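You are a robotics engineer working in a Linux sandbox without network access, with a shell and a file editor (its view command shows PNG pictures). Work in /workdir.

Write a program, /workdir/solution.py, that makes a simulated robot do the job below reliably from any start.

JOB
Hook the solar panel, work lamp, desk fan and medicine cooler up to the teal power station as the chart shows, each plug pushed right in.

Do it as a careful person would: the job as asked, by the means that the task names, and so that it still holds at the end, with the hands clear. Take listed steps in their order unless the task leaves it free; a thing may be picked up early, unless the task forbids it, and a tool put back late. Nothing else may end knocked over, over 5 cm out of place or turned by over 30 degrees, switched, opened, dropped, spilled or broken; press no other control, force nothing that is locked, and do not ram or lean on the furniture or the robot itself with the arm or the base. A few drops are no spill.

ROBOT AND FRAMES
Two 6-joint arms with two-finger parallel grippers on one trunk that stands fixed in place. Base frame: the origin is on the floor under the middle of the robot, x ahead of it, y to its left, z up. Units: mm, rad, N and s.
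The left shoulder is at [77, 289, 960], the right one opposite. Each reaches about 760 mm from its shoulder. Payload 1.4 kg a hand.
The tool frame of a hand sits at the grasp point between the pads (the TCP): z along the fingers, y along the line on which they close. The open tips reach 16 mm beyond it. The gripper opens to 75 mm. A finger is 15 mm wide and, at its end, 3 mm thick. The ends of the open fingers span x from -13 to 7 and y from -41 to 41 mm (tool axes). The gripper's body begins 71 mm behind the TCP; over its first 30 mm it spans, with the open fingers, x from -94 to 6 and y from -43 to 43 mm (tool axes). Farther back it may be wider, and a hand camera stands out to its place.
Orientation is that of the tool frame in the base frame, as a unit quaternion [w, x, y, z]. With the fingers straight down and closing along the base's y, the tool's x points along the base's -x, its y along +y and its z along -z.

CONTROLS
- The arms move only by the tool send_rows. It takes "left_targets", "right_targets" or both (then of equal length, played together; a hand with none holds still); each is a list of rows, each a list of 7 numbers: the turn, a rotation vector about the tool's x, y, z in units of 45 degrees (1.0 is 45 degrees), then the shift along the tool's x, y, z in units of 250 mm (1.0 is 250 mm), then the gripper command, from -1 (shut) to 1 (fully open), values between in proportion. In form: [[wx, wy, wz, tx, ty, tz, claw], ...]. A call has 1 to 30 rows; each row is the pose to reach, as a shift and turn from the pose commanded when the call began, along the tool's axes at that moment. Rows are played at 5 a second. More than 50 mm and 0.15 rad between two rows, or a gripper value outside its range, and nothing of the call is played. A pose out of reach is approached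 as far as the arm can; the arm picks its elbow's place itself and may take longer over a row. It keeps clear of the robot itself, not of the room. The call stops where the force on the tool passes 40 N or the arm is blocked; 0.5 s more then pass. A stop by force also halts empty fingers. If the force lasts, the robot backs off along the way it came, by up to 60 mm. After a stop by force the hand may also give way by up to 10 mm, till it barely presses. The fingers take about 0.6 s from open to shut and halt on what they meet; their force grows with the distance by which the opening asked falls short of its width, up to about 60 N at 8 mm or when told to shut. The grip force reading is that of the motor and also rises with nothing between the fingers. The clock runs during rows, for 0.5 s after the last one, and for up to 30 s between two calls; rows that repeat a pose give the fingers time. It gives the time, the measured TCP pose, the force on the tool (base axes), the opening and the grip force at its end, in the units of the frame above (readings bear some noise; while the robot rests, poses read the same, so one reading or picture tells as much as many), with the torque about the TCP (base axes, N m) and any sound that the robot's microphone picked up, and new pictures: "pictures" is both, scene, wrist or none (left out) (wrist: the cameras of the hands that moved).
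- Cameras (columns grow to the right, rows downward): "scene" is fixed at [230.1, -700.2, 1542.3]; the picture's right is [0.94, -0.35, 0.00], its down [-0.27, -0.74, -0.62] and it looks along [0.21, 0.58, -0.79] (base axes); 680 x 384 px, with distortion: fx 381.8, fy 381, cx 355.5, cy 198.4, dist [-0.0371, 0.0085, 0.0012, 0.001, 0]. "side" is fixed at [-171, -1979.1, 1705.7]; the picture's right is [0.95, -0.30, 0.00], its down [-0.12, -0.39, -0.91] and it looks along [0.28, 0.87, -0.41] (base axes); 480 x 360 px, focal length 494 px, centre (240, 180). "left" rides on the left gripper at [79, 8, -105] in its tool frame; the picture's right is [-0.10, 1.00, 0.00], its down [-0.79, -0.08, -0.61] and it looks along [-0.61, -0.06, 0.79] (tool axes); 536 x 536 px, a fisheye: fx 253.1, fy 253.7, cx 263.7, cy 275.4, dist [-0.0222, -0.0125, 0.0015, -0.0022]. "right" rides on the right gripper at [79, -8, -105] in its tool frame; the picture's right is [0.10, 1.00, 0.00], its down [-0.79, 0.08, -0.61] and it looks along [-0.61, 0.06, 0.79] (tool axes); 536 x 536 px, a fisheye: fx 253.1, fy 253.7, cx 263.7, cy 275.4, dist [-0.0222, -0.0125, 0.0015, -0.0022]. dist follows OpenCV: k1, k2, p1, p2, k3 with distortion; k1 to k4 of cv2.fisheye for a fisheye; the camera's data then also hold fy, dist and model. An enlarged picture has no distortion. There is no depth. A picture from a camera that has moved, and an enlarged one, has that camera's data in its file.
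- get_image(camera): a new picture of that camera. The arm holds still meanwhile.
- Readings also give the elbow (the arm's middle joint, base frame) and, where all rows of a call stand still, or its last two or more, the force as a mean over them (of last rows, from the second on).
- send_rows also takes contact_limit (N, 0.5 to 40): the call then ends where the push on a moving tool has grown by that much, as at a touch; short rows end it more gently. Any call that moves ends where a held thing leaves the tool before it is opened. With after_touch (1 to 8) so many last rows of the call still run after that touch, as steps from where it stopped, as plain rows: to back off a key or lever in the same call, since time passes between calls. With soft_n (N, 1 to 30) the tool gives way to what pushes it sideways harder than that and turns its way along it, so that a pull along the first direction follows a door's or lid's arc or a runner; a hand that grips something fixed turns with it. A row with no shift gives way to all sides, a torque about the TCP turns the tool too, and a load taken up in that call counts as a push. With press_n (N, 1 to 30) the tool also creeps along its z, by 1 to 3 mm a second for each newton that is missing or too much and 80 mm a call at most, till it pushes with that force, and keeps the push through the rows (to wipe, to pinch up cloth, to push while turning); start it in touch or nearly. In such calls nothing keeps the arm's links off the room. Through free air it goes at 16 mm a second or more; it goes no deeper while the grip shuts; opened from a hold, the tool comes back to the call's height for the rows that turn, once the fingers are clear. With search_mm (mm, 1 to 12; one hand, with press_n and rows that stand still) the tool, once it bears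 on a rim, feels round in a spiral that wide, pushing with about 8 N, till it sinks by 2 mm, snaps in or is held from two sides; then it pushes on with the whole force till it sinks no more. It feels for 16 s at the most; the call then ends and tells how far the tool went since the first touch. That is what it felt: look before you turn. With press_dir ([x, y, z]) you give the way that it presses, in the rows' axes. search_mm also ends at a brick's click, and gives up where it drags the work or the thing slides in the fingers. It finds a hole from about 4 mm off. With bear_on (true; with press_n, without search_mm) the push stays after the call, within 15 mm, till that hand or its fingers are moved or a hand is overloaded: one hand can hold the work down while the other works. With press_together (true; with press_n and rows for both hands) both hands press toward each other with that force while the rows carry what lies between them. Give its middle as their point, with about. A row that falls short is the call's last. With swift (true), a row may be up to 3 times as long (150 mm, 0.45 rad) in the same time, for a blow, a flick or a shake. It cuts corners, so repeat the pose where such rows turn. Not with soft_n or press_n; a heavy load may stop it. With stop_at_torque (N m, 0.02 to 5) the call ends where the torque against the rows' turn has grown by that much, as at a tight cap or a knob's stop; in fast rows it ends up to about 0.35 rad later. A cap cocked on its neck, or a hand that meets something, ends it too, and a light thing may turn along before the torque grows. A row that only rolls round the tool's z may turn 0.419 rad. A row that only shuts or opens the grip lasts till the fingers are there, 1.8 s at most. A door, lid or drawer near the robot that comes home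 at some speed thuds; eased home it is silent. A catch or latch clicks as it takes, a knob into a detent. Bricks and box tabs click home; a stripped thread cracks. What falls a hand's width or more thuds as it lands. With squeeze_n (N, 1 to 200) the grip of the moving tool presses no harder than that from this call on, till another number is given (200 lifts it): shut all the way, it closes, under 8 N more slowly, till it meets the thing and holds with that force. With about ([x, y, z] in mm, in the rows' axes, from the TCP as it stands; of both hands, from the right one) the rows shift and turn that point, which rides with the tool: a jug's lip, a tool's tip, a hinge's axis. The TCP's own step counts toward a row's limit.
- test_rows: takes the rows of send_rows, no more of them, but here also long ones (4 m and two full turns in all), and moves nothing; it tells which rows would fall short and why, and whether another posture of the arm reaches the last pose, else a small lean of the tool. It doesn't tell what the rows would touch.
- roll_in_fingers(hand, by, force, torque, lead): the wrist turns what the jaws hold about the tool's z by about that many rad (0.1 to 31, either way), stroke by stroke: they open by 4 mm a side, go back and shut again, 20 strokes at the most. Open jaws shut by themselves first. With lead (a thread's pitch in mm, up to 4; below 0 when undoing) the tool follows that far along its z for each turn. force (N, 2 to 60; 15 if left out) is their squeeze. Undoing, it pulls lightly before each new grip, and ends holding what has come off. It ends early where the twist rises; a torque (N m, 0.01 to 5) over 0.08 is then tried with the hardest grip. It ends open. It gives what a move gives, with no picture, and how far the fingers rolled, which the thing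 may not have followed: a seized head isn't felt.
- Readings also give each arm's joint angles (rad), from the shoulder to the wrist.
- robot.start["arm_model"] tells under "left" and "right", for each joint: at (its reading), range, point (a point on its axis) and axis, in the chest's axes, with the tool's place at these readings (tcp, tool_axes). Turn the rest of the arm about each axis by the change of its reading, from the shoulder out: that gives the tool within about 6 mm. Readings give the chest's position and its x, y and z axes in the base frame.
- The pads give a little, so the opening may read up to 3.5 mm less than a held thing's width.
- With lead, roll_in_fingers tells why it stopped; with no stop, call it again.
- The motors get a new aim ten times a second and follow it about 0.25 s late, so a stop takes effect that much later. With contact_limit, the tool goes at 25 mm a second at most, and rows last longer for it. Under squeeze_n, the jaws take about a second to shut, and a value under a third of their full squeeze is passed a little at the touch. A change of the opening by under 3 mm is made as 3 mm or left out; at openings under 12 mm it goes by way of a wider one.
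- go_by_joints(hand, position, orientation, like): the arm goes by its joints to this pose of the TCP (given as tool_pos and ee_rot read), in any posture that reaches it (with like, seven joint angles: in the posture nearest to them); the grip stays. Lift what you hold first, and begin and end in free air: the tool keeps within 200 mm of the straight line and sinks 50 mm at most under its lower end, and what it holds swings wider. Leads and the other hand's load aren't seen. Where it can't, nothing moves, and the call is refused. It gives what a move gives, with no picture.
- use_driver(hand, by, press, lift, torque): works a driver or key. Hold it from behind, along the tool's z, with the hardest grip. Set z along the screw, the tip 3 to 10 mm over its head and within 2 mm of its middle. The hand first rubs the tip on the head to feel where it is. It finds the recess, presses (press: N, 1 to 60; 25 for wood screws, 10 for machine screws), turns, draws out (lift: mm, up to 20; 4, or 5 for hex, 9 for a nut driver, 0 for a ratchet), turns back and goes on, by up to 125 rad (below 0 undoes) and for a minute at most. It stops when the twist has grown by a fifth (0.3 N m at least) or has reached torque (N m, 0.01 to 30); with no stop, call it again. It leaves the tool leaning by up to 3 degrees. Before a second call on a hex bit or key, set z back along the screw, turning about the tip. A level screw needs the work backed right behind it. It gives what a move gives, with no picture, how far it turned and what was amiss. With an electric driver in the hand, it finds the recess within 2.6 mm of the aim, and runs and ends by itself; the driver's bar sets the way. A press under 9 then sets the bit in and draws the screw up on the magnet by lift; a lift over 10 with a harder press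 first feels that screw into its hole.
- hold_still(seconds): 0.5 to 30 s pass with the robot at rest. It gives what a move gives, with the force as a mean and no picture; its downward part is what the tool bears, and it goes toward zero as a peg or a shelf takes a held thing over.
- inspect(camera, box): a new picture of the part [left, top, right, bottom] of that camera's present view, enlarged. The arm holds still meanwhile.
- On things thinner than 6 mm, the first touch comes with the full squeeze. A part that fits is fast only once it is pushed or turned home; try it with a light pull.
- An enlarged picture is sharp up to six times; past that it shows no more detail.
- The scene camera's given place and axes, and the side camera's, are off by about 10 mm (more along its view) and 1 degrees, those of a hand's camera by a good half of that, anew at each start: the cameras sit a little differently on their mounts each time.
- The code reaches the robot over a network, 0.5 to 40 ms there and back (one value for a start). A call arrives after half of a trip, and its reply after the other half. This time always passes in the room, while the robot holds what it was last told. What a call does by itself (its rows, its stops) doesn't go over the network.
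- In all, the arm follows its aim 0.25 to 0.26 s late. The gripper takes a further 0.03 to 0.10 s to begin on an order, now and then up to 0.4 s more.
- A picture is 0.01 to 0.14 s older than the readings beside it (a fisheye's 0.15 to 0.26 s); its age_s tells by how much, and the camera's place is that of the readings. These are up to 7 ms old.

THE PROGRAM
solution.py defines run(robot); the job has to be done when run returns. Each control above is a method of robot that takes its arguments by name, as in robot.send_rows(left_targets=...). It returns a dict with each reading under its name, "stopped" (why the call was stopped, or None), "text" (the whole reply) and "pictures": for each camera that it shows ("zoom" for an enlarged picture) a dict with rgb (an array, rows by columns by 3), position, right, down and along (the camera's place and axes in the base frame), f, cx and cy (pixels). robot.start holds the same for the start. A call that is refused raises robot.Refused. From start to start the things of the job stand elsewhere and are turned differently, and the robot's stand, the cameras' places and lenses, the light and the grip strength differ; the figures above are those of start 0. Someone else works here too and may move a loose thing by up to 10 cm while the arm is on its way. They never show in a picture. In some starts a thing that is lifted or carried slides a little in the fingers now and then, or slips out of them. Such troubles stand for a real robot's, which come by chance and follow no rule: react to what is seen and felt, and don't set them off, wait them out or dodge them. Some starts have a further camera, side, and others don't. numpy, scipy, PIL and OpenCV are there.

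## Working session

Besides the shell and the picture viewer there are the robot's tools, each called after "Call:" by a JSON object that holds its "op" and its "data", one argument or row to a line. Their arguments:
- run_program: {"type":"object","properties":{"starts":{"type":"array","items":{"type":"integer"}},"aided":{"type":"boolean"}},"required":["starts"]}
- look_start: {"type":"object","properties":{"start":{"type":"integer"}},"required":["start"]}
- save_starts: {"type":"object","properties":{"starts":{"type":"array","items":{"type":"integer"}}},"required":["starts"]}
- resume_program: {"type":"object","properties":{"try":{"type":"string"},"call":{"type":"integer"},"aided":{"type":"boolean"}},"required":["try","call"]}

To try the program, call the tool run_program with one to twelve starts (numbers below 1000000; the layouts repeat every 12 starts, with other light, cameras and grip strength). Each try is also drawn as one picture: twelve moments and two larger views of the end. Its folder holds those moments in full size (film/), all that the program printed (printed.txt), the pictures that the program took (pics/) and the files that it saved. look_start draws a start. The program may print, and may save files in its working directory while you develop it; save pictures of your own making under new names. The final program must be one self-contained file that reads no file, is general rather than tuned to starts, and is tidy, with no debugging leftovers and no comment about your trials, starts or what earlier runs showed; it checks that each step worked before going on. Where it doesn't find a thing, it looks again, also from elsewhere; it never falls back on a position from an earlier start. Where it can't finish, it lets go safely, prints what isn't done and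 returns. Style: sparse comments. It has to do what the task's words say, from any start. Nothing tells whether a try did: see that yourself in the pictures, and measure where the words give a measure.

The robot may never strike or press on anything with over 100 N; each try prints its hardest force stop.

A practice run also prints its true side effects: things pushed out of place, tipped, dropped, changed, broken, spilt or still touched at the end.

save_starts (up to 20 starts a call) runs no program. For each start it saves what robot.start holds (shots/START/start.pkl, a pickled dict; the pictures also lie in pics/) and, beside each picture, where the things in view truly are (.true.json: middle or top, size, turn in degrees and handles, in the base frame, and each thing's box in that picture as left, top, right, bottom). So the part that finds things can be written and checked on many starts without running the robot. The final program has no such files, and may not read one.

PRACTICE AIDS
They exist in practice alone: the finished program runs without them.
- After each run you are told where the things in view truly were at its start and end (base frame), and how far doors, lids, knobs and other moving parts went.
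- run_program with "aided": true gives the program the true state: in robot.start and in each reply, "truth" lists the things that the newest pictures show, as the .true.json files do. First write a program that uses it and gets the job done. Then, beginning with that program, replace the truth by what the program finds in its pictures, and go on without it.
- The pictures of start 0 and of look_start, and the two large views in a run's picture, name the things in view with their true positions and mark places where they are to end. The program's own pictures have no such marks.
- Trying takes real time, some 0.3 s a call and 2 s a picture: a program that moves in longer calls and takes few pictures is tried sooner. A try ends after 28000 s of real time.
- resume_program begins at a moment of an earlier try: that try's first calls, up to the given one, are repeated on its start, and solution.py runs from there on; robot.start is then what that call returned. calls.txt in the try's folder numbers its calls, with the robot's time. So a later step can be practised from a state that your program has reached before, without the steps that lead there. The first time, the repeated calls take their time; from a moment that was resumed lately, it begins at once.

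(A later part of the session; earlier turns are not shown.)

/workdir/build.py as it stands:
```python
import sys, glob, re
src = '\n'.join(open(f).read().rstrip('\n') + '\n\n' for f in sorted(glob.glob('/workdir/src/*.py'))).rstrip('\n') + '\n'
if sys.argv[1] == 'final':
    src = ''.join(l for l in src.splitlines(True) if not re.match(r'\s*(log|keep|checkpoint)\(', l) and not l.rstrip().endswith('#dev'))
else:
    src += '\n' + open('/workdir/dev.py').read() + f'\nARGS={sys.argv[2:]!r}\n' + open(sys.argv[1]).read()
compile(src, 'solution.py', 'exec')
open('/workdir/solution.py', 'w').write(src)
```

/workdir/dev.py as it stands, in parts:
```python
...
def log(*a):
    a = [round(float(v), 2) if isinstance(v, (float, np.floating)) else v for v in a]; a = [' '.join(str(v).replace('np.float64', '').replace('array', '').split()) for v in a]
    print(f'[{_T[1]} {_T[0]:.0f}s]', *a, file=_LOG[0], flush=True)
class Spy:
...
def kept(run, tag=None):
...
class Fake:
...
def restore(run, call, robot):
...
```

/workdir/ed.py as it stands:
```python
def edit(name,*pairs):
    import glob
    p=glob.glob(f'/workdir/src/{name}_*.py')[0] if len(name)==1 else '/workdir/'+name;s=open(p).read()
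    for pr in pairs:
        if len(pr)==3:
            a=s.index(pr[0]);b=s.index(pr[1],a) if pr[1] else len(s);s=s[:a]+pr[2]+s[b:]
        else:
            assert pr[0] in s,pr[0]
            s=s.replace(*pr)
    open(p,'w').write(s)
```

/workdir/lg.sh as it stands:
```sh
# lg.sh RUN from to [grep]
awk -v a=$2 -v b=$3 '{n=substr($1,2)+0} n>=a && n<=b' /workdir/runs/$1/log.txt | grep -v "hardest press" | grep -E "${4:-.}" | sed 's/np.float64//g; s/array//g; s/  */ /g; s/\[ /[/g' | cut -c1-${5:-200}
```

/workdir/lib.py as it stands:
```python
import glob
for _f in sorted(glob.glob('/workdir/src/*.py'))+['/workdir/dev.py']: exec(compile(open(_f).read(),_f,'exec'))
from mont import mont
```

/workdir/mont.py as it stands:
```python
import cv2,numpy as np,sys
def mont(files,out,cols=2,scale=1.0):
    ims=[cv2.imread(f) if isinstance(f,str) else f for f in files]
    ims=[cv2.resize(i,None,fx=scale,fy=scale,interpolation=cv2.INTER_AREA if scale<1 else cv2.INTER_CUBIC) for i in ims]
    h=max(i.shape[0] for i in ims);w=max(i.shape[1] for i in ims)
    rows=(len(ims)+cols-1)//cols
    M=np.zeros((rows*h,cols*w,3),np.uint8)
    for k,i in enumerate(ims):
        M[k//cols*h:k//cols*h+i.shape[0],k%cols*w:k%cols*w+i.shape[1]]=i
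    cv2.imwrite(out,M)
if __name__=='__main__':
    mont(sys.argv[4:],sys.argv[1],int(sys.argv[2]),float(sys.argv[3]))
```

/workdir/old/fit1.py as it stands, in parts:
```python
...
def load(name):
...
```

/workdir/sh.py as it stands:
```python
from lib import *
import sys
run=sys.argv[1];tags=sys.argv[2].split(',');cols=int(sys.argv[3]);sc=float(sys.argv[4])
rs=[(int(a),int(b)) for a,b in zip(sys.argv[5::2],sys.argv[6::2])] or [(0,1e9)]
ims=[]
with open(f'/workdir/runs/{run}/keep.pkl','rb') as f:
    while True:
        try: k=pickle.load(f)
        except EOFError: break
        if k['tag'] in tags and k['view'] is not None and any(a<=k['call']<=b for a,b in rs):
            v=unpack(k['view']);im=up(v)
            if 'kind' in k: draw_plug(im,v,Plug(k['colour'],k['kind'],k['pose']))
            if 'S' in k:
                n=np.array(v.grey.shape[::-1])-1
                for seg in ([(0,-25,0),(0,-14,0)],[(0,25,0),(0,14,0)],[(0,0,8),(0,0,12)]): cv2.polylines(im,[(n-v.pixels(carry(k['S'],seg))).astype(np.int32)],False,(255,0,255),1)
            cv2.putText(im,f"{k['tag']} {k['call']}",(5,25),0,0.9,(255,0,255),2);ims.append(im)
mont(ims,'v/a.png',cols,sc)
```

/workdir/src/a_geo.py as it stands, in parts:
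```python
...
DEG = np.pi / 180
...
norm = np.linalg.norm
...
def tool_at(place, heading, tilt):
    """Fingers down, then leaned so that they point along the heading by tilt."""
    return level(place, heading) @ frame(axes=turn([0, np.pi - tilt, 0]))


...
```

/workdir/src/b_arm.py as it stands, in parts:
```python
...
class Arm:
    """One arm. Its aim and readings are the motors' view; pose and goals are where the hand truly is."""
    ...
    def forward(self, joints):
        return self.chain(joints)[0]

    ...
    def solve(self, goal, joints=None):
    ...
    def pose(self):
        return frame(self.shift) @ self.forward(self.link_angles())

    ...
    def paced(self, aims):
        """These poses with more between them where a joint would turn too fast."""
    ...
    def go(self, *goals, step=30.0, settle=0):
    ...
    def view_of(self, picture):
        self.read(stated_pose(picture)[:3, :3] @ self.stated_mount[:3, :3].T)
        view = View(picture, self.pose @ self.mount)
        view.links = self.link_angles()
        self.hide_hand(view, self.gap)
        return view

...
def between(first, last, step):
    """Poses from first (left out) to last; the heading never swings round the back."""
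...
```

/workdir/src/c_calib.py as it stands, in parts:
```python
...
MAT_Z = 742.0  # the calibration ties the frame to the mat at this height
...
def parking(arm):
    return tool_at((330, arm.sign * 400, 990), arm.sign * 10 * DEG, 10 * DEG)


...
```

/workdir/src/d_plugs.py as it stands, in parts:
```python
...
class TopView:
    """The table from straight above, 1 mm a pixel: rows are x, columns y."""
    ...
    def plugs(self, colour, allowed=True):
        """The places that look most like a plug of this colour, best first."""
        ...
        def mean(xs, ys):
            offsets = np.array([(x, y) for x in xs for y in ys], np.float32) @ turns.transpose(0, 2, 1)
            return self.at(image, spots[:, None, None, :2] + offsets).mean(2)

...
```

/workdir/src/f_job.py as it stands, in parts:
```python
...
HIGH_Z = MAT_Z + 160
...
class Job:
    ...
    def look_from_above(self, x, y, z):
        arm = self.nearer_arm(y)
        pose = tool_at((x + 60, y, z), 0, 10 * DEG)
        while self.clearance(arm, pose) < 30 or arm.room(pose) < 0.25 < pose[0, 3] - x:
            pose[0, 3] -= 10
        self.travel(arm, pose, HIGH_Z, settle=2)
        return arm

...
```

View /workdir/v/b.png

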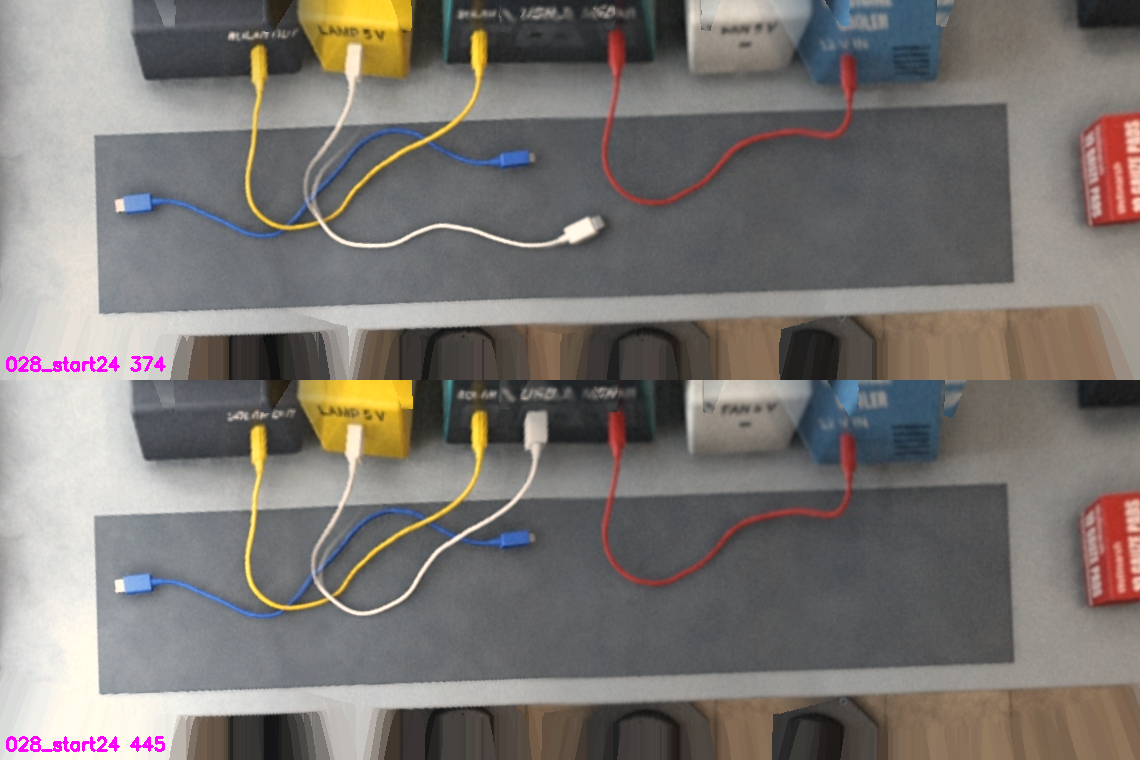

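View /workdir/v/a.png

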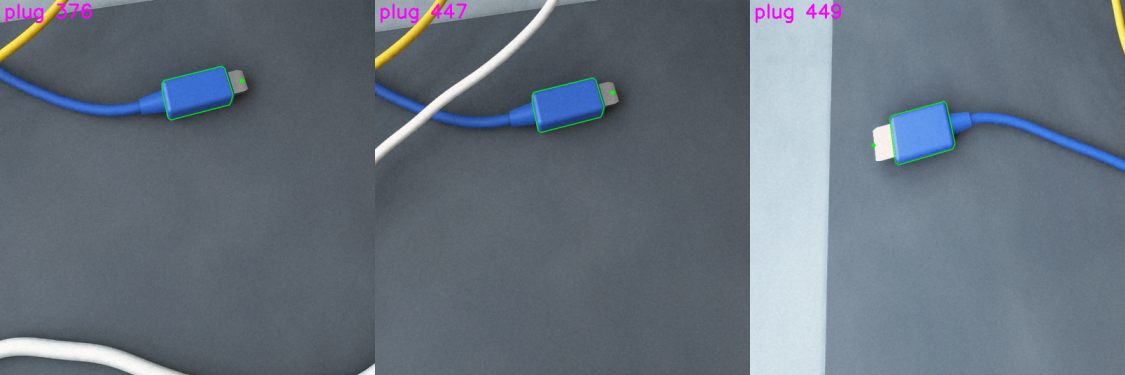

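```bash
cd /workdir && bash lg.sh 028_start24 0 400 "calib|area|place|examine|measure|follow" 260 | cut -c1-330 | head -50; python3 - <<'EOF'
from lib import *
for k in kept('028_start24'):
    if 365<k['call']<396 and k['view'] is not None: print(k['tag'],k['call'],k['view'].pose[:3,3],k['view'].pose[:3,2],k['view'].links)
EOF
sed -n '374,380p;393,397p' runs/028_start24/calls.txt | cut -c1-200
```

```text
[51 70s] calib 3043 0.17 0.08 [(([-2.81, -0.25, 0.41, 7.64, -1.12, 1.33]), ([72.32, 9.22, -98.14]), ([16.31, -18.11, -6.85])), (([2.02, -0.15, 0.1 , -0.8 , -0.68, 2.72]), ([77.22, -10.94, -105.39]), ([3. , -23.94, 2.09]))]
[51 70s] area [308. -452. 468. 378.] 8
[62 101s] place power station (([538.68, -28.9 ]), 0, (0.89))
[62 101s] place solar panel (([526.99, 269.67]), 0, (0.87))
[62 101s] place work lamp (([526.94, 154.7 ]), 0, (0.93))
[62 101s] place desk fan (([529.18, -218.22]), 0, (0.96))
[62 101s] place medicine cooler (([516.51, -336.54]), 0, (0.92))
[74 123s] examine yellow [364. -452.] 1.0 -> [363. -450.23 748.54] -91 1.0 [('round', (1.01))] 
[76 127s] examine yellow [370. -72.] 1.0 -> [370.03 -71.97 748.53] 89 1.0 [('round', (1.02))] 
[97 180s] examine yellow [450. 324.] 1.0 -> [449.84 324.27 748.47] 83 1.0 [('round', (1.01))] 
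[100 186s] examine yellow [378. -76.] 0.98 -> [378.51 -78.83 748.52] -84 0.95 [('round', (1.01))] 
[105 196s] measure SOLAR OUT [525.44 268.64 777.19] [-1.55 -1.03 -0.31] 2.33 0.91
[115 220s] follow -0.06 -1.3 0.98
[117 223s] follow -0.01 -0.09 0.97
[163 305s] examine yellow [380. -76.] 0.98 -> [378.77 -77.01 748.53] -82 1.0 [('round', (1.01))] 
[168 315s] measure SOLAR IN [537.11 45.33 777.61] [-1.58 -0.76 0.11] 1.04 0.93
[178 340s] follow 0.54 0.27 0.8
[181 346s] follow -0.47 -0.23 0.77
[204 386s] examine red [308. 378.] 1.0 -> [308.27 377.51 748.53] 92 1.0 [('round', (1.0))] 
[206 390s] examine red [324. -4.] 1.0 -> [322.46 -1.7 748.54] -88 1.0 [('round', (1.01))] 
[227 441s] examine red [362. -54.] 1.0 -> [361. -55.2 748.6] 110 1.0 [('round', (1.0))] 
[229 446s] examine red [390. -460.] 1.0 -> [390.03 -457.29 748.52] -88 1.0 [('round', (1.01))] 
[233 452s] measure 12 V IN [517.75 -337.15 777.95] [1.24 -0.61 0.45] 1.91 0.74
[243 477s] follow 0.65 -0.34 0.69
[245 480s] follow -0.39 -0.05 0.71
[270 527s] examine red [362. -54.] 1.0 -> [361.18 -53.46 748.54] 103 1.0 [('round', (1.01))] 
[274 534s] measure 12 V OUT [538.22 -104.09 778.02] [-1.61 0.47 0.37] 0.54 0.91
[283 558s] follow 0.34 -0.15 0.87
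[285 560s] follow 0.01 -0.33 0.81
[309 606s] examine white [428. -50.] 0.98 -> [428.28 -52.78 747.5 ] 96 0.93 [('wide', (0.54)), ('slim', (0.87))] 
[311 610s] examine white [468. -432.] 0.95 -> [467.45 -428.32 747.49] -84 0.96 [('wide', (0.9)), ('slim', (0.91))] 
[334 667s] examine white [368. -62.] 0.95 -> [368.45 -61.87 747.55] -65 0.93 [('wide', (0.91)), ('slim', (0.7))] 
[337 673s] examine white [330. 336.] 0.89 -> [329.59 336.13 747.44] 84 0.97 [('wide', (0.5)), ('slim', (0.84))] 
[341 679s] measure LAMP 5 V [525.61 155.06 776.95] [-1.33 0.36 -0.55] -6.14 0.95
[350 702s] follow -0.07 -0.2 0.97
[352 705s] follow 0.11 0.12 0.94
[376 749s] examine blue [440. 4.] 1.0 -> [458.22 -6.12 747.58] -83 0.97 [('wide', (0.65)), ('slim', (0.98))] 
[394 788s] examine blue [440. 6.] 1.0 -> [457.19 -4.98 747.57] -83 0.99 [('wide', (0.65)), ('slim', (0.99))] 
[395 792s] REPLY send_rows ['stopped in row 10 (left hand): the force on the tool passed its limit at 62 N (the readings are from after the stop); the commanded pose is now the measured one']
[396 793s] TROUBLE the left arm was stopped in row 10 (left hand): the force on the tool passed its limit at 62 N (the readings are from after the stop); the commanded pose is now the measured one
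top 374 [ 333.39  325.2  1026.86] [ 0.74 -0.06 -0.67] [-0.09  0.29  1.59  1.08  1.56 -0.09]
top 374 [ 331.38   91.87 1028.38] [ 0.74 -0.07 -0.67] [0.51 0.49 1.3  1.19 1.65 0.5 ]
top 374 [ 329.2  -169.85 1031.27] [ 0.74  0.05 -0.67] [0.41 0.49 1.35 1.13 1.64 0.41]
top 374 [ 328.14 -400.99 1032.51] [ 0.74  0.04 -0.67] [-0.18  0.36  1.53  1.06  1.54 -0.17]
plug 376 [381.72  19.14 985.21] [ 0.73 -0.07 -0.68] [0.59 0.92 0.76 1.32 1.66 0.58]
top 392 [ 297.43  328.5  1026.17] [ 0.74 -0.07 -0.67] [-0.11  0.16  1.76  1.05  1.55 -0.12]
top 392 [ 296.96  151.61 1027.01] [ 0.73 -0.07 -0.68] [0.41 0.26 1.63 1.09 1.63 0.4 ]
top 392 [ 292.52  -50.28 1035.76] [ 0.74  0.05 -0.67] [0.7  0.65 1.09 1.26 1.68 0.69]
top 392 [ 295.48 -224.97 1031.5 ] [ 0.73  0.04 -0.68] [0.31 0.29 1.63 1.05 1.63 0.31]
top 392 [ 290.92 -401.82 1033.52] [ 0.73  0.04 -0.68] [-0.19  0.23  1.71  1.03  1.55 -0.19]
plug 394 [381.63  19.3  986.44] [ 0.73 -0.06 -0.68] [0.59 0.92 0.75 1.33 1.66 0.58]
374 743.5 s get_image
375 748.9 s send_rows
376 749.0 s inspect
377 755.0 s send_rows
378 756.9 s send_rows
379 759.1 s send_rows
380 760.4 s send_rows
393 788.1 s send_rows
394 788.1 s inspect
395 792.3 s send_rows
396 793.0 s go_by_joints
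397 798.0 s send_rows
```

```bash
cd /workdir && cat > e8.py <<'EOF'
def run(robot):
    robot=Spy(robot)
    print({k:v for k,v in robot.start.items() if k.startswith('left_')})
    r=robot.hold_still(seconds=2)
    print({k:v for k,v in r.items() if k.startswith('left_')})
    for c in ('scene','side','left'):
        try: robot.get_image(camera=c)
        except Exception as e: print(e)
EOF
python3 build.py e8.py; python3 - <<'EOF'
from lib import *
s=kept('028_start24','start')[0]['start']
print(s['arm_model']['left']['range'], list(s['pictures']))
EOF
ls runs/028_start24/pics | sed -n '1,3p;$p'; ls runs/028_start24/film
```

```text
[[-2.58309, 3.01942], [-1.53589, 2.05949], [0.0, 0.0], [0.03491, 3.05433], [-1.53589, 1.53589], [0.03491, 3.10669], [-2.05949, 2.05949]] ['scene', 'right', 'left', 'side']
000_left.json
000_left.png
000_right.json
583_zoom.png
00_0s.png
01_39s.png
02_91s.png
03_117s.png
04_182s.png
05_260s.png
06_361s.png
07_510s.png
08_705s.png
09_831s.png
10_975s.png
11_1102s.png
```

Call:
{"op": "resume_program", "data": {
  "try": "028_start24",
  "call": 376
}}

```text
start 24: the program ran to its end; ended at 752 s after 4 calls; force stops 0; side effects: none; picture: runs/029_start24/film.png
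truly, at the start (base frame, mm): yellow lead middle [366.0, -251.0, 744.0]; yellow round plug middle [376.0, -63.0, 748.0], turned -3.0 degrees; yellow round plug middle [356.0, -440.0, 748.0], turned 177.0 degrees; white lead middle [448.0, -234.0, 744.0]; white slim plug middle [435.0, -47.0, 747.0], turned 4.0 degrees; white wide plug middle [460.0, -423.0, 747.0], turned -176.0 degrees; blue lead middle [433.0, 201.0, 744.0]; blue wide plug middle [418.0, 389.0, 747.0], turned 5.0 degrees; blue slim plug middle [448.0, 14.0, 747.0], turned -176.0 degrees; red lead middle [332.0, 199.0, 744.0]; red round plug middle [331.0, 388.0, 748.0], turned 0.0 degrees; red round plug middle [332.0, 10.0, 748.0], turned -180.0 degrees; desk fan middle [586.0, -214.0, 827.0], turned -89.0 degrees; teal power station middle [611.0, -28.0, 819.0], turned -91.0 degrees; medicine cooler middle [600.0, -353.0, 804.0], turned -90.0 degrees; work lamp middle [596.0, 151.0, 814.0], turned -98.0 degrees
truly, at the end (base frame, mm): yellow lead middle [442.0, 188.0, 760.0]; yellow round plug middle [530.0, 272.0, 780.0], turned -90.0 degrees; yellow round plug middle [533.0, 50.0, 780.0], turned -92.0 degrees; white lead middle [400.0, 127.0, 753.0]; white slim plug middle [526.0, 161.0, 780.0], turned -98.0 degrees; white wide plug middle [375.0, -52.0, 747.0], turned -156.0 degrees; blue lead middle [433.0, 201.0, 744.0]; blue wide plug middle [418.0, 389.0, 747.0], turned 5.0 degrees; blue slim plug middle [448.0, 14.0, 747.0], turned -176.0 degrees; red lead middle [445.0, -185.0, 759.0]; red round plug middle [530.0, -101.0, 780.0], turned -91.0 degrees; red round plug middle [500.0, -333.0, 780.0], turned -90.0 degrees; teal power station middle [611.0, -28.0, 819.0], turned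 -91.0 degrees; work lamp middle [596.0, 151.0, 814.0], turned -98.0 degrees; medicine cooler middle [600.0, -353.0, 804.0], turned -90.0 degrees; gauze box middle [410.0, -585.0, 759.0], turned 3.0 degrees
{'left_tool_pos': [470.0, -10.4, 915.0], 'left_ee_rot': [0.154, 0.034, 0.987, -0.038], 'left_ft_force': [-4.0, 3.0, -1.7], 'left_torque': [-0.03, -0.03, -0.04], 'left_finger_gap': 31.8, 'left_grip_force': 0.0, 'left_joint angles': [0.639, 0.916, 0.0, 0.75, 1.178, 1.682, 0.555], 'left_elbow': [244.1, 163.0, 1120.9]}
{'left_tool_pos': [471.0, -11.6, 917.5], 'left_ee_rot': [0.157, 0.033, 0.986, -0.041], 'left_ft_force': [-3.0, 2.8, -1.2], 'left_mean force': [-3.63, 3.03, -1.51], 'left_torque': [0.0, -0.02, -0.01], 'left_finger_gap': 31.8, 'left_grip_force': 0.1, 'left_joint angles': [0.641, 0.916, 0.0, 0.74, 1.178, 1.682, 0.555], 'left_elbow': [244.1, 163.0, 1120.9]}
```

```bash
cd /workdir && ls runs/029_start24/pics | tail -8; python3 - <<'EOF'
import cv2,glob,numpy as np
fs=[sorted(glob.glob(f'runs/029_start24/pics/*_{c}.png'))[-1] for c in ('scene','side','left')]
ims=[cv2.imread(f) for f in fs]
ims=[cv2.resize(i,None,fx=536/i.shape[0],fy=536/i.shape[0]) for i in ims]
cv2.imwrite('v/a.png',np.hstack([ims[0][:,150:800],ims[1][:,150:600],ims[2][::-1,::-1]]))
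EOF
ls runs/028_start24/pics | grep zoom.json | wc -l
```

```text
424_zoom.json
424_zoom.png
426_scene.json
426_scene.png
427_side.json
427_side.png
428_left.json
428_left.png
63
```

View /workdir/v/a.png

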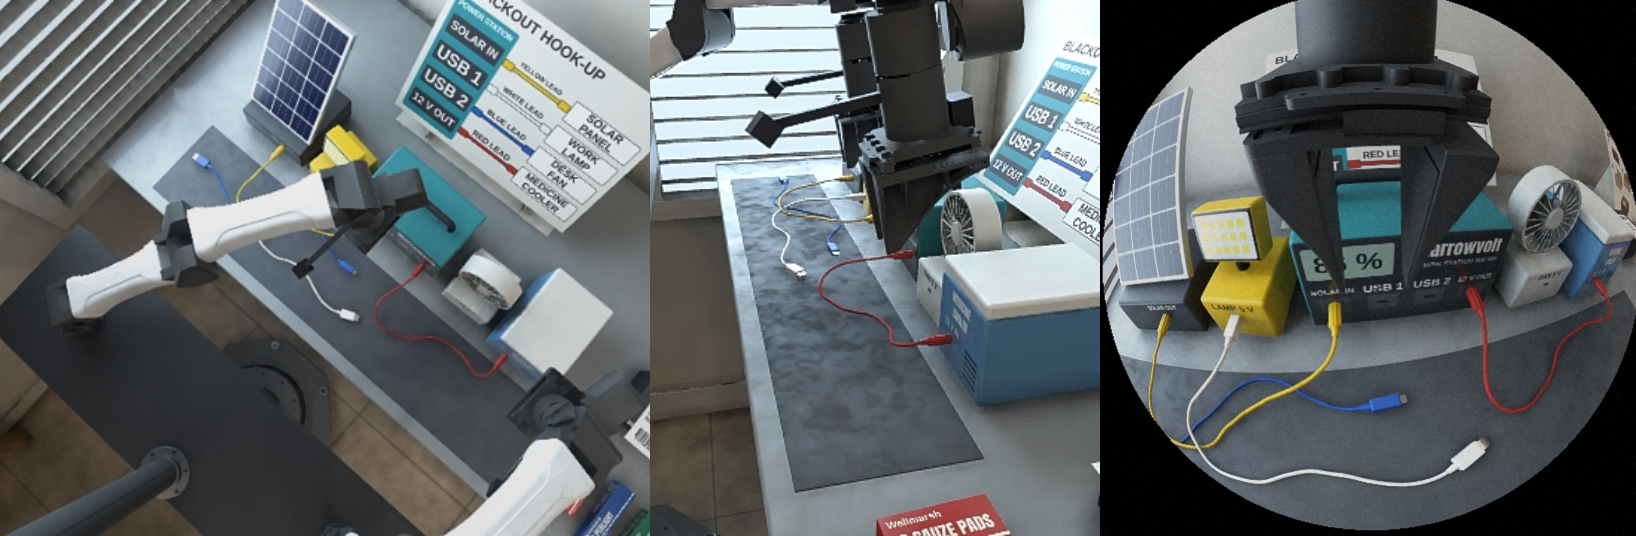

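```bash
cd /workdir; grep -H "HELD UP" runs/02[28]*/log.txt | cut -c6-120; cat lib.py | head -20; cat > t13.py <<'EOF'
from lib import *
import glob,re
# discrepancy between survey and close look
rows=[]
for d in sorted(glob.glob('runs/02[28]_*')):
    for l in open(d+'/log.txt'):
        m=re.match(r'\[(\d+) \d+s\] examine (\w+) \[(.*?)\] (\S+) -> \[(.*?)\]',l)
        if m:
            a=np.array(m[3].split(),float);b=np.array(m[5].split(),float)[:2]
            if float(m[4])>0.8: rows.append((norm(a-b),d[5:],m[1],m[2],a,b-a))
rows.sort(key=lambda r:-r[0]);print(len(rows))
for r in rows[:22]: print(*r[1:])
EOF
python3 t13.py
```

```text
022_start2/log.txt:[509 996s] HELD UP [-0. 0.04 -0.06 0.04 0.01 0. ]
028_start25/log.txt:[78 137s] HELD UP [-0. 0.05 -0.08 0.05 -0. -0.01]
028_start25/log.txt:[79 138s] HELD UP [-0. 0.05 -0.08 0.05 -0. -0.01]
028_start25/log.txt:[83 143s] HELD UP [-0. 0.04 -0.1 0.12 0. -0. ]
028_start25/log.txt:[84 144s] HELD UP [-0. 0.04 -0.1 0.12 0. -0. ]
import glob
for _f in sorted(glob.glob('/workdir/src/*.py'))+['/workdir/dev.py']: exec(compile(open(_f).read(),_f,'exec'))
from mont import mont
532
028_start24 491 blue [442.   4.] [ 19.77 -12.04]
028_start24 471 blue [440.   6.] [ 17.72 -11.43]
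028_start24 376 blue [440.   4.] [ 18.22 -10.12]
028_start24 394 blue [440.   6.] [ 17.19 -10.98]
028_start24 528 blue [442.   4.] [15.78 -9.3 ]
028_start24 506 blue [440.   6.] [ 15.11 -10.05]
028_start24 447 blue [440.   4.] [14.62 -7.85]
022_start0 384 blue [444.   2.] [11.16 -7.14]
028_start29 496 blue [418. 220.] [-2.22  8.27]
028_start34 496 blue [446. 322.] [-1.23  7.83]
022_start7 493 white [ 358. -112.] [-7.13 -0.25]
028_start31 332 white [ 394. -526.] [1.36 6.34]
028_start30 408 white [ 368. -182.] [-2.67  5.72]
028_start29 329 white [ 414. -436.] [-0.1   6.02]
022_start0 539 blue [ 464. -268.] [-4.95  3.12]
022_start7 357 white [ 394. -526.] [0.17 5.83]
028_start28 410 white [382. -50.] [ 0.65 -5.67]
022_start4 605 white [380. -86.] [-2.11  5.28]
022_start8 293 white [ 382. -428.] [-1.1  5.4]
028_start34 452 white [394.  -6.] [-2.63  4.81]
028_start30 295 white [ 466. -160.] [-2.1  -5.04]
028_start27 423 white [406. -90.] [-3.11  4.41]
```

```bash
cd /workdir && cat > t14.py <<'EOF'
from lib import *
import json
st=kept('028_start24','start')[0]['start']
job=restore('028_start24',365,Fake(st));arm=job.arms[0]
for name,rep in (('428_left',{'left_tool_pos': [471.0, -11.6, 917.5], 'left_ee_rot': [0.157, 0.033, 0.986, -0.041],'left_finger_gap': 31.8,'left_joint angles': [0.641, 0.916, 0.0, 0.74, 1.178, 1.682, 0.555]}),('424_zoom',{'left_tool_pos': [470.0, -10.4, 915.0], 'left_ee_rot': [0.154, 0.034, 0.987, -0.038], 'left_finger_gap': 31.8, 'left_joint angles': [0.639, 0.916, 0.0, 0.75, 1.178, 1.682, 0.555]})):
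    p=json.load(open(f'runs/029_start24/pics/{name}.json'));p['rgb']=cv2.imread(f'runs/029_start24/pics/{name}.png')[...,::-1]
    print(p.get('age_s'))
    arm.reply=rep;v=arm.view_of(p);t=TopView([v],[[380,-60],[500,60]]);print(name,[(q.middle,q.score) for q in t.plugs('blue')][:1])
# replay of the motion
def play(self,aims):
    j=self.solve(self.aim,self.joints);print(self.side,len(aims))
    for a in aims:
        j=self.solve(a,j)
        if SHOW: print('   ',a[:3,3],j)
    self.aim=aims[-1];self.joints=j;self.base_link=j[0]
Arm.play=play;SHOW=0
for y in np.linspace(job.area[1,1]-60,job.area[0,1]+60,4): job.look_from_above(job.area[:,0].mean()-25,y,MAT_Z+200)
SHOW=1
job.look_from_above(440,4,HIGH_Z)
EOF
python3 t14.py
```

```text
0.217
428_left [(array([446. ,   0. , 747.5]), np.float32(0.9996057))]
0.233
424_zoom [(array([460. ,  -8. , 747.5]), np.float32(1.0))]
left 31
left 13
left 15
right 13
right 12
left 21
    [ 351.64  422.68 1003.06] [-0.37  0.04  1.69  1.09  1.55 -0.27]
    [359.08 395.33 997.65] [-0.29  0.03  1.72  1.07  1.56 -0.19]
    [366.52 367.98 992.25] [-0.2   0.03  1.74  1.05  1.58 -0.12]
    [373.97 340.63 986.84] [-0.11  0.04  1.75  1.03  1.6  -0.04]
    [381.41 313.28 981.44] [-0.02  0.06  1.75  1.02  1.61  0.03]
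    [388.86 285.93 976.03] [0.06 0.09 1.74 1.   1.63 0.1 ]
    [396.3  258.58 970.63] [0.13 0.13 1.71 0.99 1.64 0.16]
    [403.74 231.24 965.23] [0.21 0.18 1.68 0.98 1.65 0.23]
    [411.19 203.89 959.82] [0.27 0.23 1.64 0.97 1.66 0.28]
    [418.63 176.54 954.42] [0.34 0.29 1.58 0.97 1.67 0.33]
    [426.08 149.19 949.01] [0.39 0.36 1.52 0.97 1.67 0.38]
    [433.52 121.84 943.61] [0.45 0.43 1.44 0.98 1.68 0.42]
    [440.97  94.49 938.21] [0.49 0.51 1.35 0.99 1.68 0.46]
    [448.41  67.14 932.8 ] [0.54 0.59 1.24 1.02 1.69 0.49]
    [455.85  39.79 927.4 ] [0.58 0.69 1.1  1.06 1.69 0.52]
    [463.3   12.44 922.  ] [0.61 0.8  0.94 1.11 1.69 0.54]
    [467.82  -1.59 919.76] [0.63 0.87 0.82 1.16 1.69 0.56]
    [470.74 -14.91 916.59] [0.65 0.94 0.7  1.2  1.69 0.57]
    [470.74 -14.91 916.59] [0.65 0.94 0.7  1.2  1.69 0.57]
    [470.74 -14.91 916.59] [0.65 0.94 0.7  1.2  1.69 0.57]
    [470.74 -14.91 916.59] [0.65 0.94 0.7  1.2  1.69 0.57]
```

```bash
cd /workdir && cat > e8.py <<'EOF'
def run(robot):
    robot=Spy(robot);job=Job(robot);a=job.arms[0];job.arms[1].go(parking(job.arms[1]))
    def show(tag,j): print(tag,round(a.reply['time_s'],1),np.array2string(j-a.joints,precision=3),a.force)
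    for z in (960,):
        for x in (420,450,460,470,480,490,500,420):
            g=tool_at((x,-15,z),0,17*DEG);j=a.solve(g)
            a.play(a.paced(between(a.aim,g,30))+[g]*2);show(f'{x} {j[2]:.2f}',j)
            for k in range(2): a.play([g]);show('     ',j)
    for n in (0,1,2,3,5):
        g=tool_at((400,200,960),0,17*DEG);a.play(a.paced(between(a.aim,g,30)))
        g=tool_at((465,-15,940),0,17*DEG);j=a.solve(g);t=a.reply['time_s'];rows=a.paced(between(a.aim,g,30))+[g]*n;a.play(rows);show(f'n{n} {j[2]:.2f} {len(rows)*.2+.5:.1f} {a.reply["time_s"]-t:.1f}',j)
EOF
python3 build.py e8.py
```

```text
(no output)
```

Call:
{"op": "resume_program", "data": {
  "try": "028_start24",
  "call": 0
}}

```text
refused: call: 1 to 538 in that try
```

Call:
{"op": "run_program", "data": {
  "starts": [24],
  "aided": true
}}

```text
start 24: the program crashed; ended at 10 s after 7 calls; force stops 0; side effects: none; picture: runs/030_start24/film.png
truly, at the start (base frame, mm): yellow lead middle [366.0, -251.0, 744.0]; yellow round plug middle [376.0, -63.0, 748.0], turned -3.0 degrees; yellow round plug middle [356.0, -440.0, 748.0], turned 177.0 degrees; white lead middle [448.0, -234.0, 744.0]; white slim plug middle [435.0, -47.0, 747.0], turned 4.0 degrees; white wide plug middle [460.0, -423.0, 747.0], turned -176.0 degrees; blue lead middle [433.0, 201.0, 744.0]; blue wide plug middle [418.0, 389.0, 747.0], turned 5.0 degrees; blue slim plug middle [448.0, 14.0, 747.0], turned -176.0 degrees; red lead middle [332.0, 199.0, 744.0]; red round plug middle [331.0, 388.0, 748.0], turned 0.0 degrees; red round plug middle [332.0, 10.0, 748.0], turned -180.0 degrees; desk fan middle [586.0, -214.0, 827.0], turned -89.0 degrees; teal power station middle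 [611.0, -28.0, 819.0], turned -91.0 degrees; medicine cooler middle [600.0, -353.0, 804.0], turned -90.0 degrees; work lamp middle [596.0, 151.0, 814.0], turned -98.0 degrees
truly, at the end (base frame, mm): yellow lead middle [366.0, -251.0, 744.0]; yellow round plug middle [376.0, -63.0, 748.0], turned -3.0 degrees; yellow round plug middle [356.0, -440.0, 748.0], turned 177.0 degrees; white lead middle [448.0, -234.0, 744.0]; white slim plug middle [435.0, -47.0, 747.0], turned 4.0 degrees; white wide plug middle [460.0, -423.0, 747.0], turned -176.0 degrees; blue lead middle [433.0, 201.0, 744.0]; blue wide plug middle [418.0, 389.0, 747.0], turned 5.0 degrees; blue slim plug middle [448.0, 14.0, 747.0], turned -176.0 degrees; red lead middle [332.0, 199.0, 744.0]; red round plug middle [331.0, 388.0, 748.0], turned 0.0 degrees; red round plug middle [332.0, 10.0, 748.0], turned -180.0 degrees; teal power station middle [611.0, -28.0, 819.0], turned -91.0 degrees; work lamp middle [596.0, 151.0, 814.0], turned -98.0 degrees; desk fan middle [586.0, -214.0, 827.0], turned -89.0 degrees; gauze box middle [410.0, -585.0, 759.0], turned 3.0 degrees
420 0.74 5.0 [ 0.003  0.016 -0.029  0.036  0.009 -0.001] [-3.93  3.63 -2.29]
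      5.8 [ 0.003  0.014 -0.017  0.036  0.009 -0.001] [-2.4   2.5  -1.71]
      6.5 [ 0.003  0.014 -0.017  0.036  0.008 -0.001] [-1.95  2.1  -1.25]
450 0.53 9.5 [-0.006 -0.127  0.073  0.284 -0.007 -0.007] [-1.4 -0.3  0.5]
Traceback (most recent call last):
  File "solution.py", line 333, in play
    self.reply = self.robot.send_rows(squeeze_n=self.squeeze, **{self.side + "_targets": rows})
                 ~~~~~~~~~~~~~~~~~~~~^^^^^^^^^^^^^^^^^^^^^^^^^^^^^^^^^^^^^^^^^^^^^^^^^^^^^^^^^^
  File "solution.py", line 1690, in f
    r = getattr(s._r, name)(**kw); _T[1] += 1; _T[0] = r.get('time_s', _T[0])
Refused: row 1 steps farther than a row can; nothing moved

The above exception was the direct cause of the following exception:

Traceback (most recent call last):
  File "solution.py", line 1759, in run
    for k in range(2): a.play([g]);show('     ',j)
                       ~~~~~~^^^^^
  File "solution.py", line 335, in play
    raise Trouble(refusal) from refusal
<run_path>.Trouble: row 1 steps farther than a row can; nothing moved
```

```bash
cd /workdir && cut -c1-400 runs/030_start24/log.txt; cat > e8.py <<'EOF'
def run(robot):
    robot=Spy(robot);job=Job(robot);a=job.arms[0];job.arms[1].go(parking(job.arms[1]))
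    def show(tag,j): print(tag,round(a.reply['time_s'],1),j[1:4],np.array2string((j-a.joints)[1:4],precision=3))
    def goto(j):
        j=np.array(j);j0=a.solve(a.aim,a.joints);n=int(np.abs(j-j0).max()/0.05)+2
        a.play([a.forward(q) for q in np.linspace(j0,j,n)[1:]]+[a.forward(j)]*3);show('',j)
    try:
        for w in (0.6,1.0,1.3):
            for e in (1.2,0.9,0.8,0.7,0.6,0.5):
                goto([0.3,1.15-0.62*e+(1.3-w)*0.1,e,w,1.57,0.3]) if 0 else goto([0.75,1.05-0.55*e,e,w,1.57,0.3])
    except Trouble as t: print(t)
EOF
python3 build.py e8.py; python3 - <<'EOF'
from lib import *
a=Arm(Fake(kept('028_start24','start')[0]['start']),'left')
for x in (420,450): print(a.solve(tool_at((x,-15,960),0,17*DEG)))
for w in (0.6,1.0,1.3): print([a.forward(np.array([0.75,1.05-0.55*e,e,w,1.57,0.3]))[:3,3].round() for e in (1.2,.8,.5)])
EOF
```

```text
[5 9s] REPLY send_rows ['left hand out of reach, approached as far as the arm can: row 5 (row 5: joint 4 at its end (1 is at the shoulder); short by 4.0 mm and 0.0 rad)', 'stopped in row 6 (left hand): the arm was blocked; the commanded pose is now the measured one']
[0.73 0.82 0.74 1.36 1.77 0.71]
[0.69 0.94 0.53 1.44 1.76 0.67]
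[array([ 445.,  -76., 1086.]), array([ 492., -121., 1135.]), array([ 518., -145., 1165.])]
[array([ 385.,  -21., 1033.]), array([ 441.,  -73., 1068.]), array([ 474., -103., 1090.])]
[array([ 333.,   27., 1016.]), array([ 392.,  -27., 1039.]), array([ 428.,  -61., 1052.])]
```

Call:
{"op": "run_program", "data": {
  "starts": [24],
  "aided": true
}}

```text
start 24: the program ran to its end; ended at 43 s after 19 calls; force stops 0; side effects: none; picture: runs/031_start24/film.png
truly, at the start (base frame, mm): yellow lead middle [366.0, -251.0, 744.0]; yellow round plug middle [376.0, -63.0, 748.0], turned -3.0 degrees; yellow round plug middle [356.0, -440.0, 748.0], turned 177.0 degrees; white lead middle [448.0, -234.0, 744.0]; white slim plug middle [435.0, -47.0, 747.0], turned 4.0 degrees; white wide plug middle [460.0, -423.0, 747.0], turned -176.0 degrees; blue lead middle [433.0, 201.0, 744.0]; blue wide plug middle [418.0, 389.0, 747.0], turned 5.0 degrees; blue slim plug middle [448.0, 14.0, 747.0], turned -176.0 degrees; red lead middle [332.0, 199.0, 744.0]; red round plug middle [331.0, 388.0, 748.0], turned 0.0 degrees; red round plug middle [332.0, 10.0, 748.0], turned -180.0 degrees; desk fan middle [586.0, -214.0, 827.0], turned -89.0 degrees; teal power station middle [611.0, -28.0, 819.0], turned -91.0 degrees; medicine cooler middle [600.0, -353.0, 804.0], turned -90.0 degrees; work lamp middle [596.0, 151.0, 814.0], turned -98.0 degrees
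truly, at the end (base frame, mm): yellow lead middle [366.0, -251.0, 744.0]; yellow round plug middle [376.0, -63.0, 748.0], turned -3.0 degrees; yellow round plug middle [356.0, -440.0, 748.0], turned 177.0 degrees; white lead middle [448.0, -234.0, 744.0]; white slim plug middle [435.0, -47.0, 747.0], turned 4.0 degrees; white wide plug middle [460.0, -423.0, 747.0], turned -176.0 degrees; blue lead middle [433.0, 201.0, 744.0]; blue wide plug middle [418.0, 389.0, 747.0], turned 5.0 degrees; blue slim plug middle [448.0, 14.0, 747.0], turned -176.0 degrees; red lead middle [332.0, 199.0, 744.0]; red round plug middle [331.0, 388.0, 748.0], turned 0.0 degrees; red round plug middle [332.0, 10.0, 748.0], turned -180.0 degrees; teal power station middle [611.0, -28.0, 819.0], turned -91.0 degrees; gauze box middle [410.0, -585.0, 759.0], turned 3.0 degrees; desk fan middle [586.0, -214.0, 827.0], turned -89.0 degrees; medicine cooler middle [600.0, -353.0, 804.0], turned -90.0 degrees
 6.7 [0.39 1.2  0.6 ] [ 0.015 -0.018 -0.011]
 9.3 [0.55 0.9  0.6 ] [ 0.018 -0.02   0.013]
 11.0 [0.61 0.8  0.6 ] [ 0.017 -0.019  0.011]
 12.7 [0.67 0.7  0.6 ] [ 0.012 -0.007  0.005]
 14.4 [0.72 0.6  0.6 ] [ 0.02  -0.025  0.017]
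 16.2 [0.78 0.5  0.6 ] [ 0.018 -0.025  0.02 ]
 20.1 [0.39 1.2  1.  ] [-0.013  0.011  0.005]
 22.6 [0.55 0.9  1.  ] [ 0.017 -0.02   0.011]
 24.4 [0.61 0.8  1.  ] [ 0.011 -0.01   0.009]
 26.1 [0.67 0.7  1.  ] [ 0.008  0.003 -0.002]
 27.8 [0.72 0.6  1.  ] [ 0.024 -0.039  0.013]
 29.6 [0.78 0.5  1.  ] [ 0.002 -0.006 -0.006]
 33.5 [0.39 1.2  1.3 ] [-0.013  0.013 -0.   ]
 36.0 [0.55 0.9  1.3 ] [ 0.001  0.008 -0.   ]
 37.7 [0.61 0.8  1.3 ] [ 0.008 -0.001  0.002]
 39.5 [0.67 0.7  1.3 ] [ 0.007  0.002 -0.   ]
 41.2 [0.72 0.6  1.3 ] [0.003 0.008 0.015]
 42.7 [0.78 0.5  1.3 ] [-0.003 -0.017  0.054]
```

```bash
cd /workdir && cat > p1.py <<'EOF'
from ed import edit
edit('b',
("joints[:, 2].min() - 0.4)","joints[:, 2].min() - ELBOW)"),
("OPEN = 75.0\n","ELBOW = 0.7  # an arm that is stretched farther than this moves unsteadily\nOPEN = 75.0\n"),
("""        for _ in range(2):
            if np.abs(self.solve(self.aim, self.joints) - self.joints).max() < 0.06:
""","""        for allowed in (0.035, 0.06, 0.1):
            if np.abs(self.solve(self.aim, self.joints) - self.joints).max() < allowed:
"""))
EOF
python3 p1.py; bash lg.sh 028_start32 419 700 "examine|down|MOVE|TUG|TIP|grip|flat|cord" 150; python3 sh.py 028_start32 plug 6 0.5 419 700
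```

```text
[430 854s] examine blue [364. -54.] 1.0 -> [363.43 -54.71 747.61] -78 1.0 [('wide', (0.71)), ('slim', (1.03))] 
[433 861s] examine blue [378. 354.] 1.0 -> [377.31 356.65 747.52] 101 0.99 [('wide', (1.03)), ('slim', (0.75))] 
[433 861s] MOVE blue slim 
[438 875s] down [1.02 0.77 -0.65] [0.08 0.07 -0.19]
[439 877s] grip 14.6 [0.43 -0.43 -0.51]
[455 908s] examine blue [364. -56.] 1.0 -> [363.12 -54.73 747.59] -78 1.0 [('wide', (0.71)), ('slim', (1.03))] 
[458 914s] examine blue [378. 354.] 0.99 -> [377.36 356.49 747.57] 101 1.0 [('wide', (1.03)), ('slim', (0.75))] 
[458 914s] MOVE blue slim 
[462 926s] down [1.25 1.33 -0.36] [-0.09 0.27 -0.33]
[463 928s] grip 14.6 [0.64 -0.65 -0.74]
[477 956s] examine blue [362. -54.] 1.0 -> [362.94 -54.69 747.56] -78 1.0 [('wide', (0.71)), ('slim', (1.05))] 
[480 963s] examine blue [378. 354.] 0.99 -> [377.5 356.51 747.47] 101 0.99 [('wide', (1.02)), ('slim', (0.74))] 
[484 974s] down [-1.26 -0.41 1.05] [-0.15 0.28 0.11]
[485 977s] cord [358.21 -19.35] right 3.1
[485 977s] TUG [357.75 -20.82] ((35.0), (-31.26429975363868), (39.019784224347376))
[500 1007s] examine blue [328. -20.] 1.0 -> [327.36 -22.23 747.55] -94 0.96 [('wide', (0.69)), ('slim', (1.02))] 
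[503 1014s] examine blue [378. 354.] 0.99 -> [377.27 356.51 747.49] 101 1.0 [('wide', (1.02)), ('slim', (0.74))] 
[503 1014s] MOVE blue slim 
[508 1030s] down [2.66 0.59 -0.7 ] [-0.25 0.01 -0.28]
[509 1031s] grip 14.9 [-0.29 -2.97 -1.52]
[525 1061s] examine blue [326. -22.] 1.0 -> [326.85 -22.15 747.49] -94 0.99 [('wide', (0.68)), ('slim', (1.01))] 
[528 1068s] examine blue [378. 354.] 0.99 -> [377.5 356.31 747.46] 101 0.99 [('wide', (1.02)), ('slim', (0.74))] 
[528 1068s] MOVE blue slim 
[532 1081s] down [1.06 0.77 -0.16] [-0.19 0.06 -0.34]
[533 1082s] grip 15.2 [-0.34 -0.61 -0.63]
[547 1110s] examine blue [326. -22.] 1.0 -> [326.69 -22.25 747.53] -94 1.0 [('wide', (0.68)), ('slim', (1.01))] 
[550 1117s] examine blue [378. 354.] 0.99 -> [377.24 356.61 747.47] 101 0.99 [('wide', (1.02)), ('slim', (0.74))] 
[554 1128s] down [0.62 -0.16 -0.22] [-0.1 0.18 0.09]
[555 1130s] cord [332.33 12.95] left 3.1
[555 1130s] TUG [333.07 13.49] ((34.821876525878906), (-17.008189952814572), (47.01830999226767))
[569 1159s] examine blue [300. 18.] 1.0 -> [300.18 18.17 747.47] -117 1.0 [('wide', (0.65)), ('slim', (0.99))] 
[571 1163s] examine blue [378. 354.] 1.0 -> [377.11 356.27 747.52] 101 0.94 [('wide', (1.0)), ('slim', (0.74))] 
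[571 1163s] MOVE blue slim 
[575 1175s] down [1.62 0.34 -1.18] [0.07 0.44 -0.31]
[576 1176s] grip 12.1 [-0.04 -1.47 -1.05]
[593 1212s] examine blue [330. -410.] 1.0 -> [330.47 -409.75 747.54] -88 1.0 [('wide', (0.65)), ('slim', (0.99))] 
[595 1217s] examine blue [362. -12.] 1.0 -> [361.26 -10.78 747.42] 96 1.0 [('wide', (0.97)), ('slim', (0.76))] 
[602 1232s] down [1.07 -3.23 -0.47] [-0.21 0.76 -0.31]
[604 1236s] flat [1.31 -1.55 1.4 ] [-0.35 0.4 -0.01] [0.82 0.77 8.57] 12.4
[605 1237s] grip 12.1 [-1.55 -1.4 1.37]
[637 1298s] examine blue [374. -12.] 0.99 -> [376.92 -9.34 747.49] 65 0.96 [('wide', (0.65))] 
[644 1311s] down [6.09 -5.42 8.09] [1. -1.86 -0.49]
[660 1341s] examine blue [376. -10.] 1.0 -> [376.86 -9.42 747.48] 65 0.96 [('wide', (0.66))] 
[667 1355s] down [-0.05 -0.42 -0.46] [0.09 0.05 -0.04]
[669 1360s] flat [0.75 0.11 2.75] [0.28 0.04 0.36] [0.21 0.46 6.26] 10.8
[670 1361s] grip 10.2 [0.09 0.75 2.7 ]
[687 1392s] examine blue [378. -10.] 1.0 -> [379.67 -10.71 747.46] 63 0.98 [('wide', (0.66))] 
[687 1392s] MOVE blue wide 
[693 1412s] down [1.65 0.07 -1.09] [-0.02 -0.05 0.33]
[694 1413s] grip 9.9 [-0.59 3.05 -1.62]
[694 1413s] TIP OVER 0 -55 [324.2 16.53 771.19]
```

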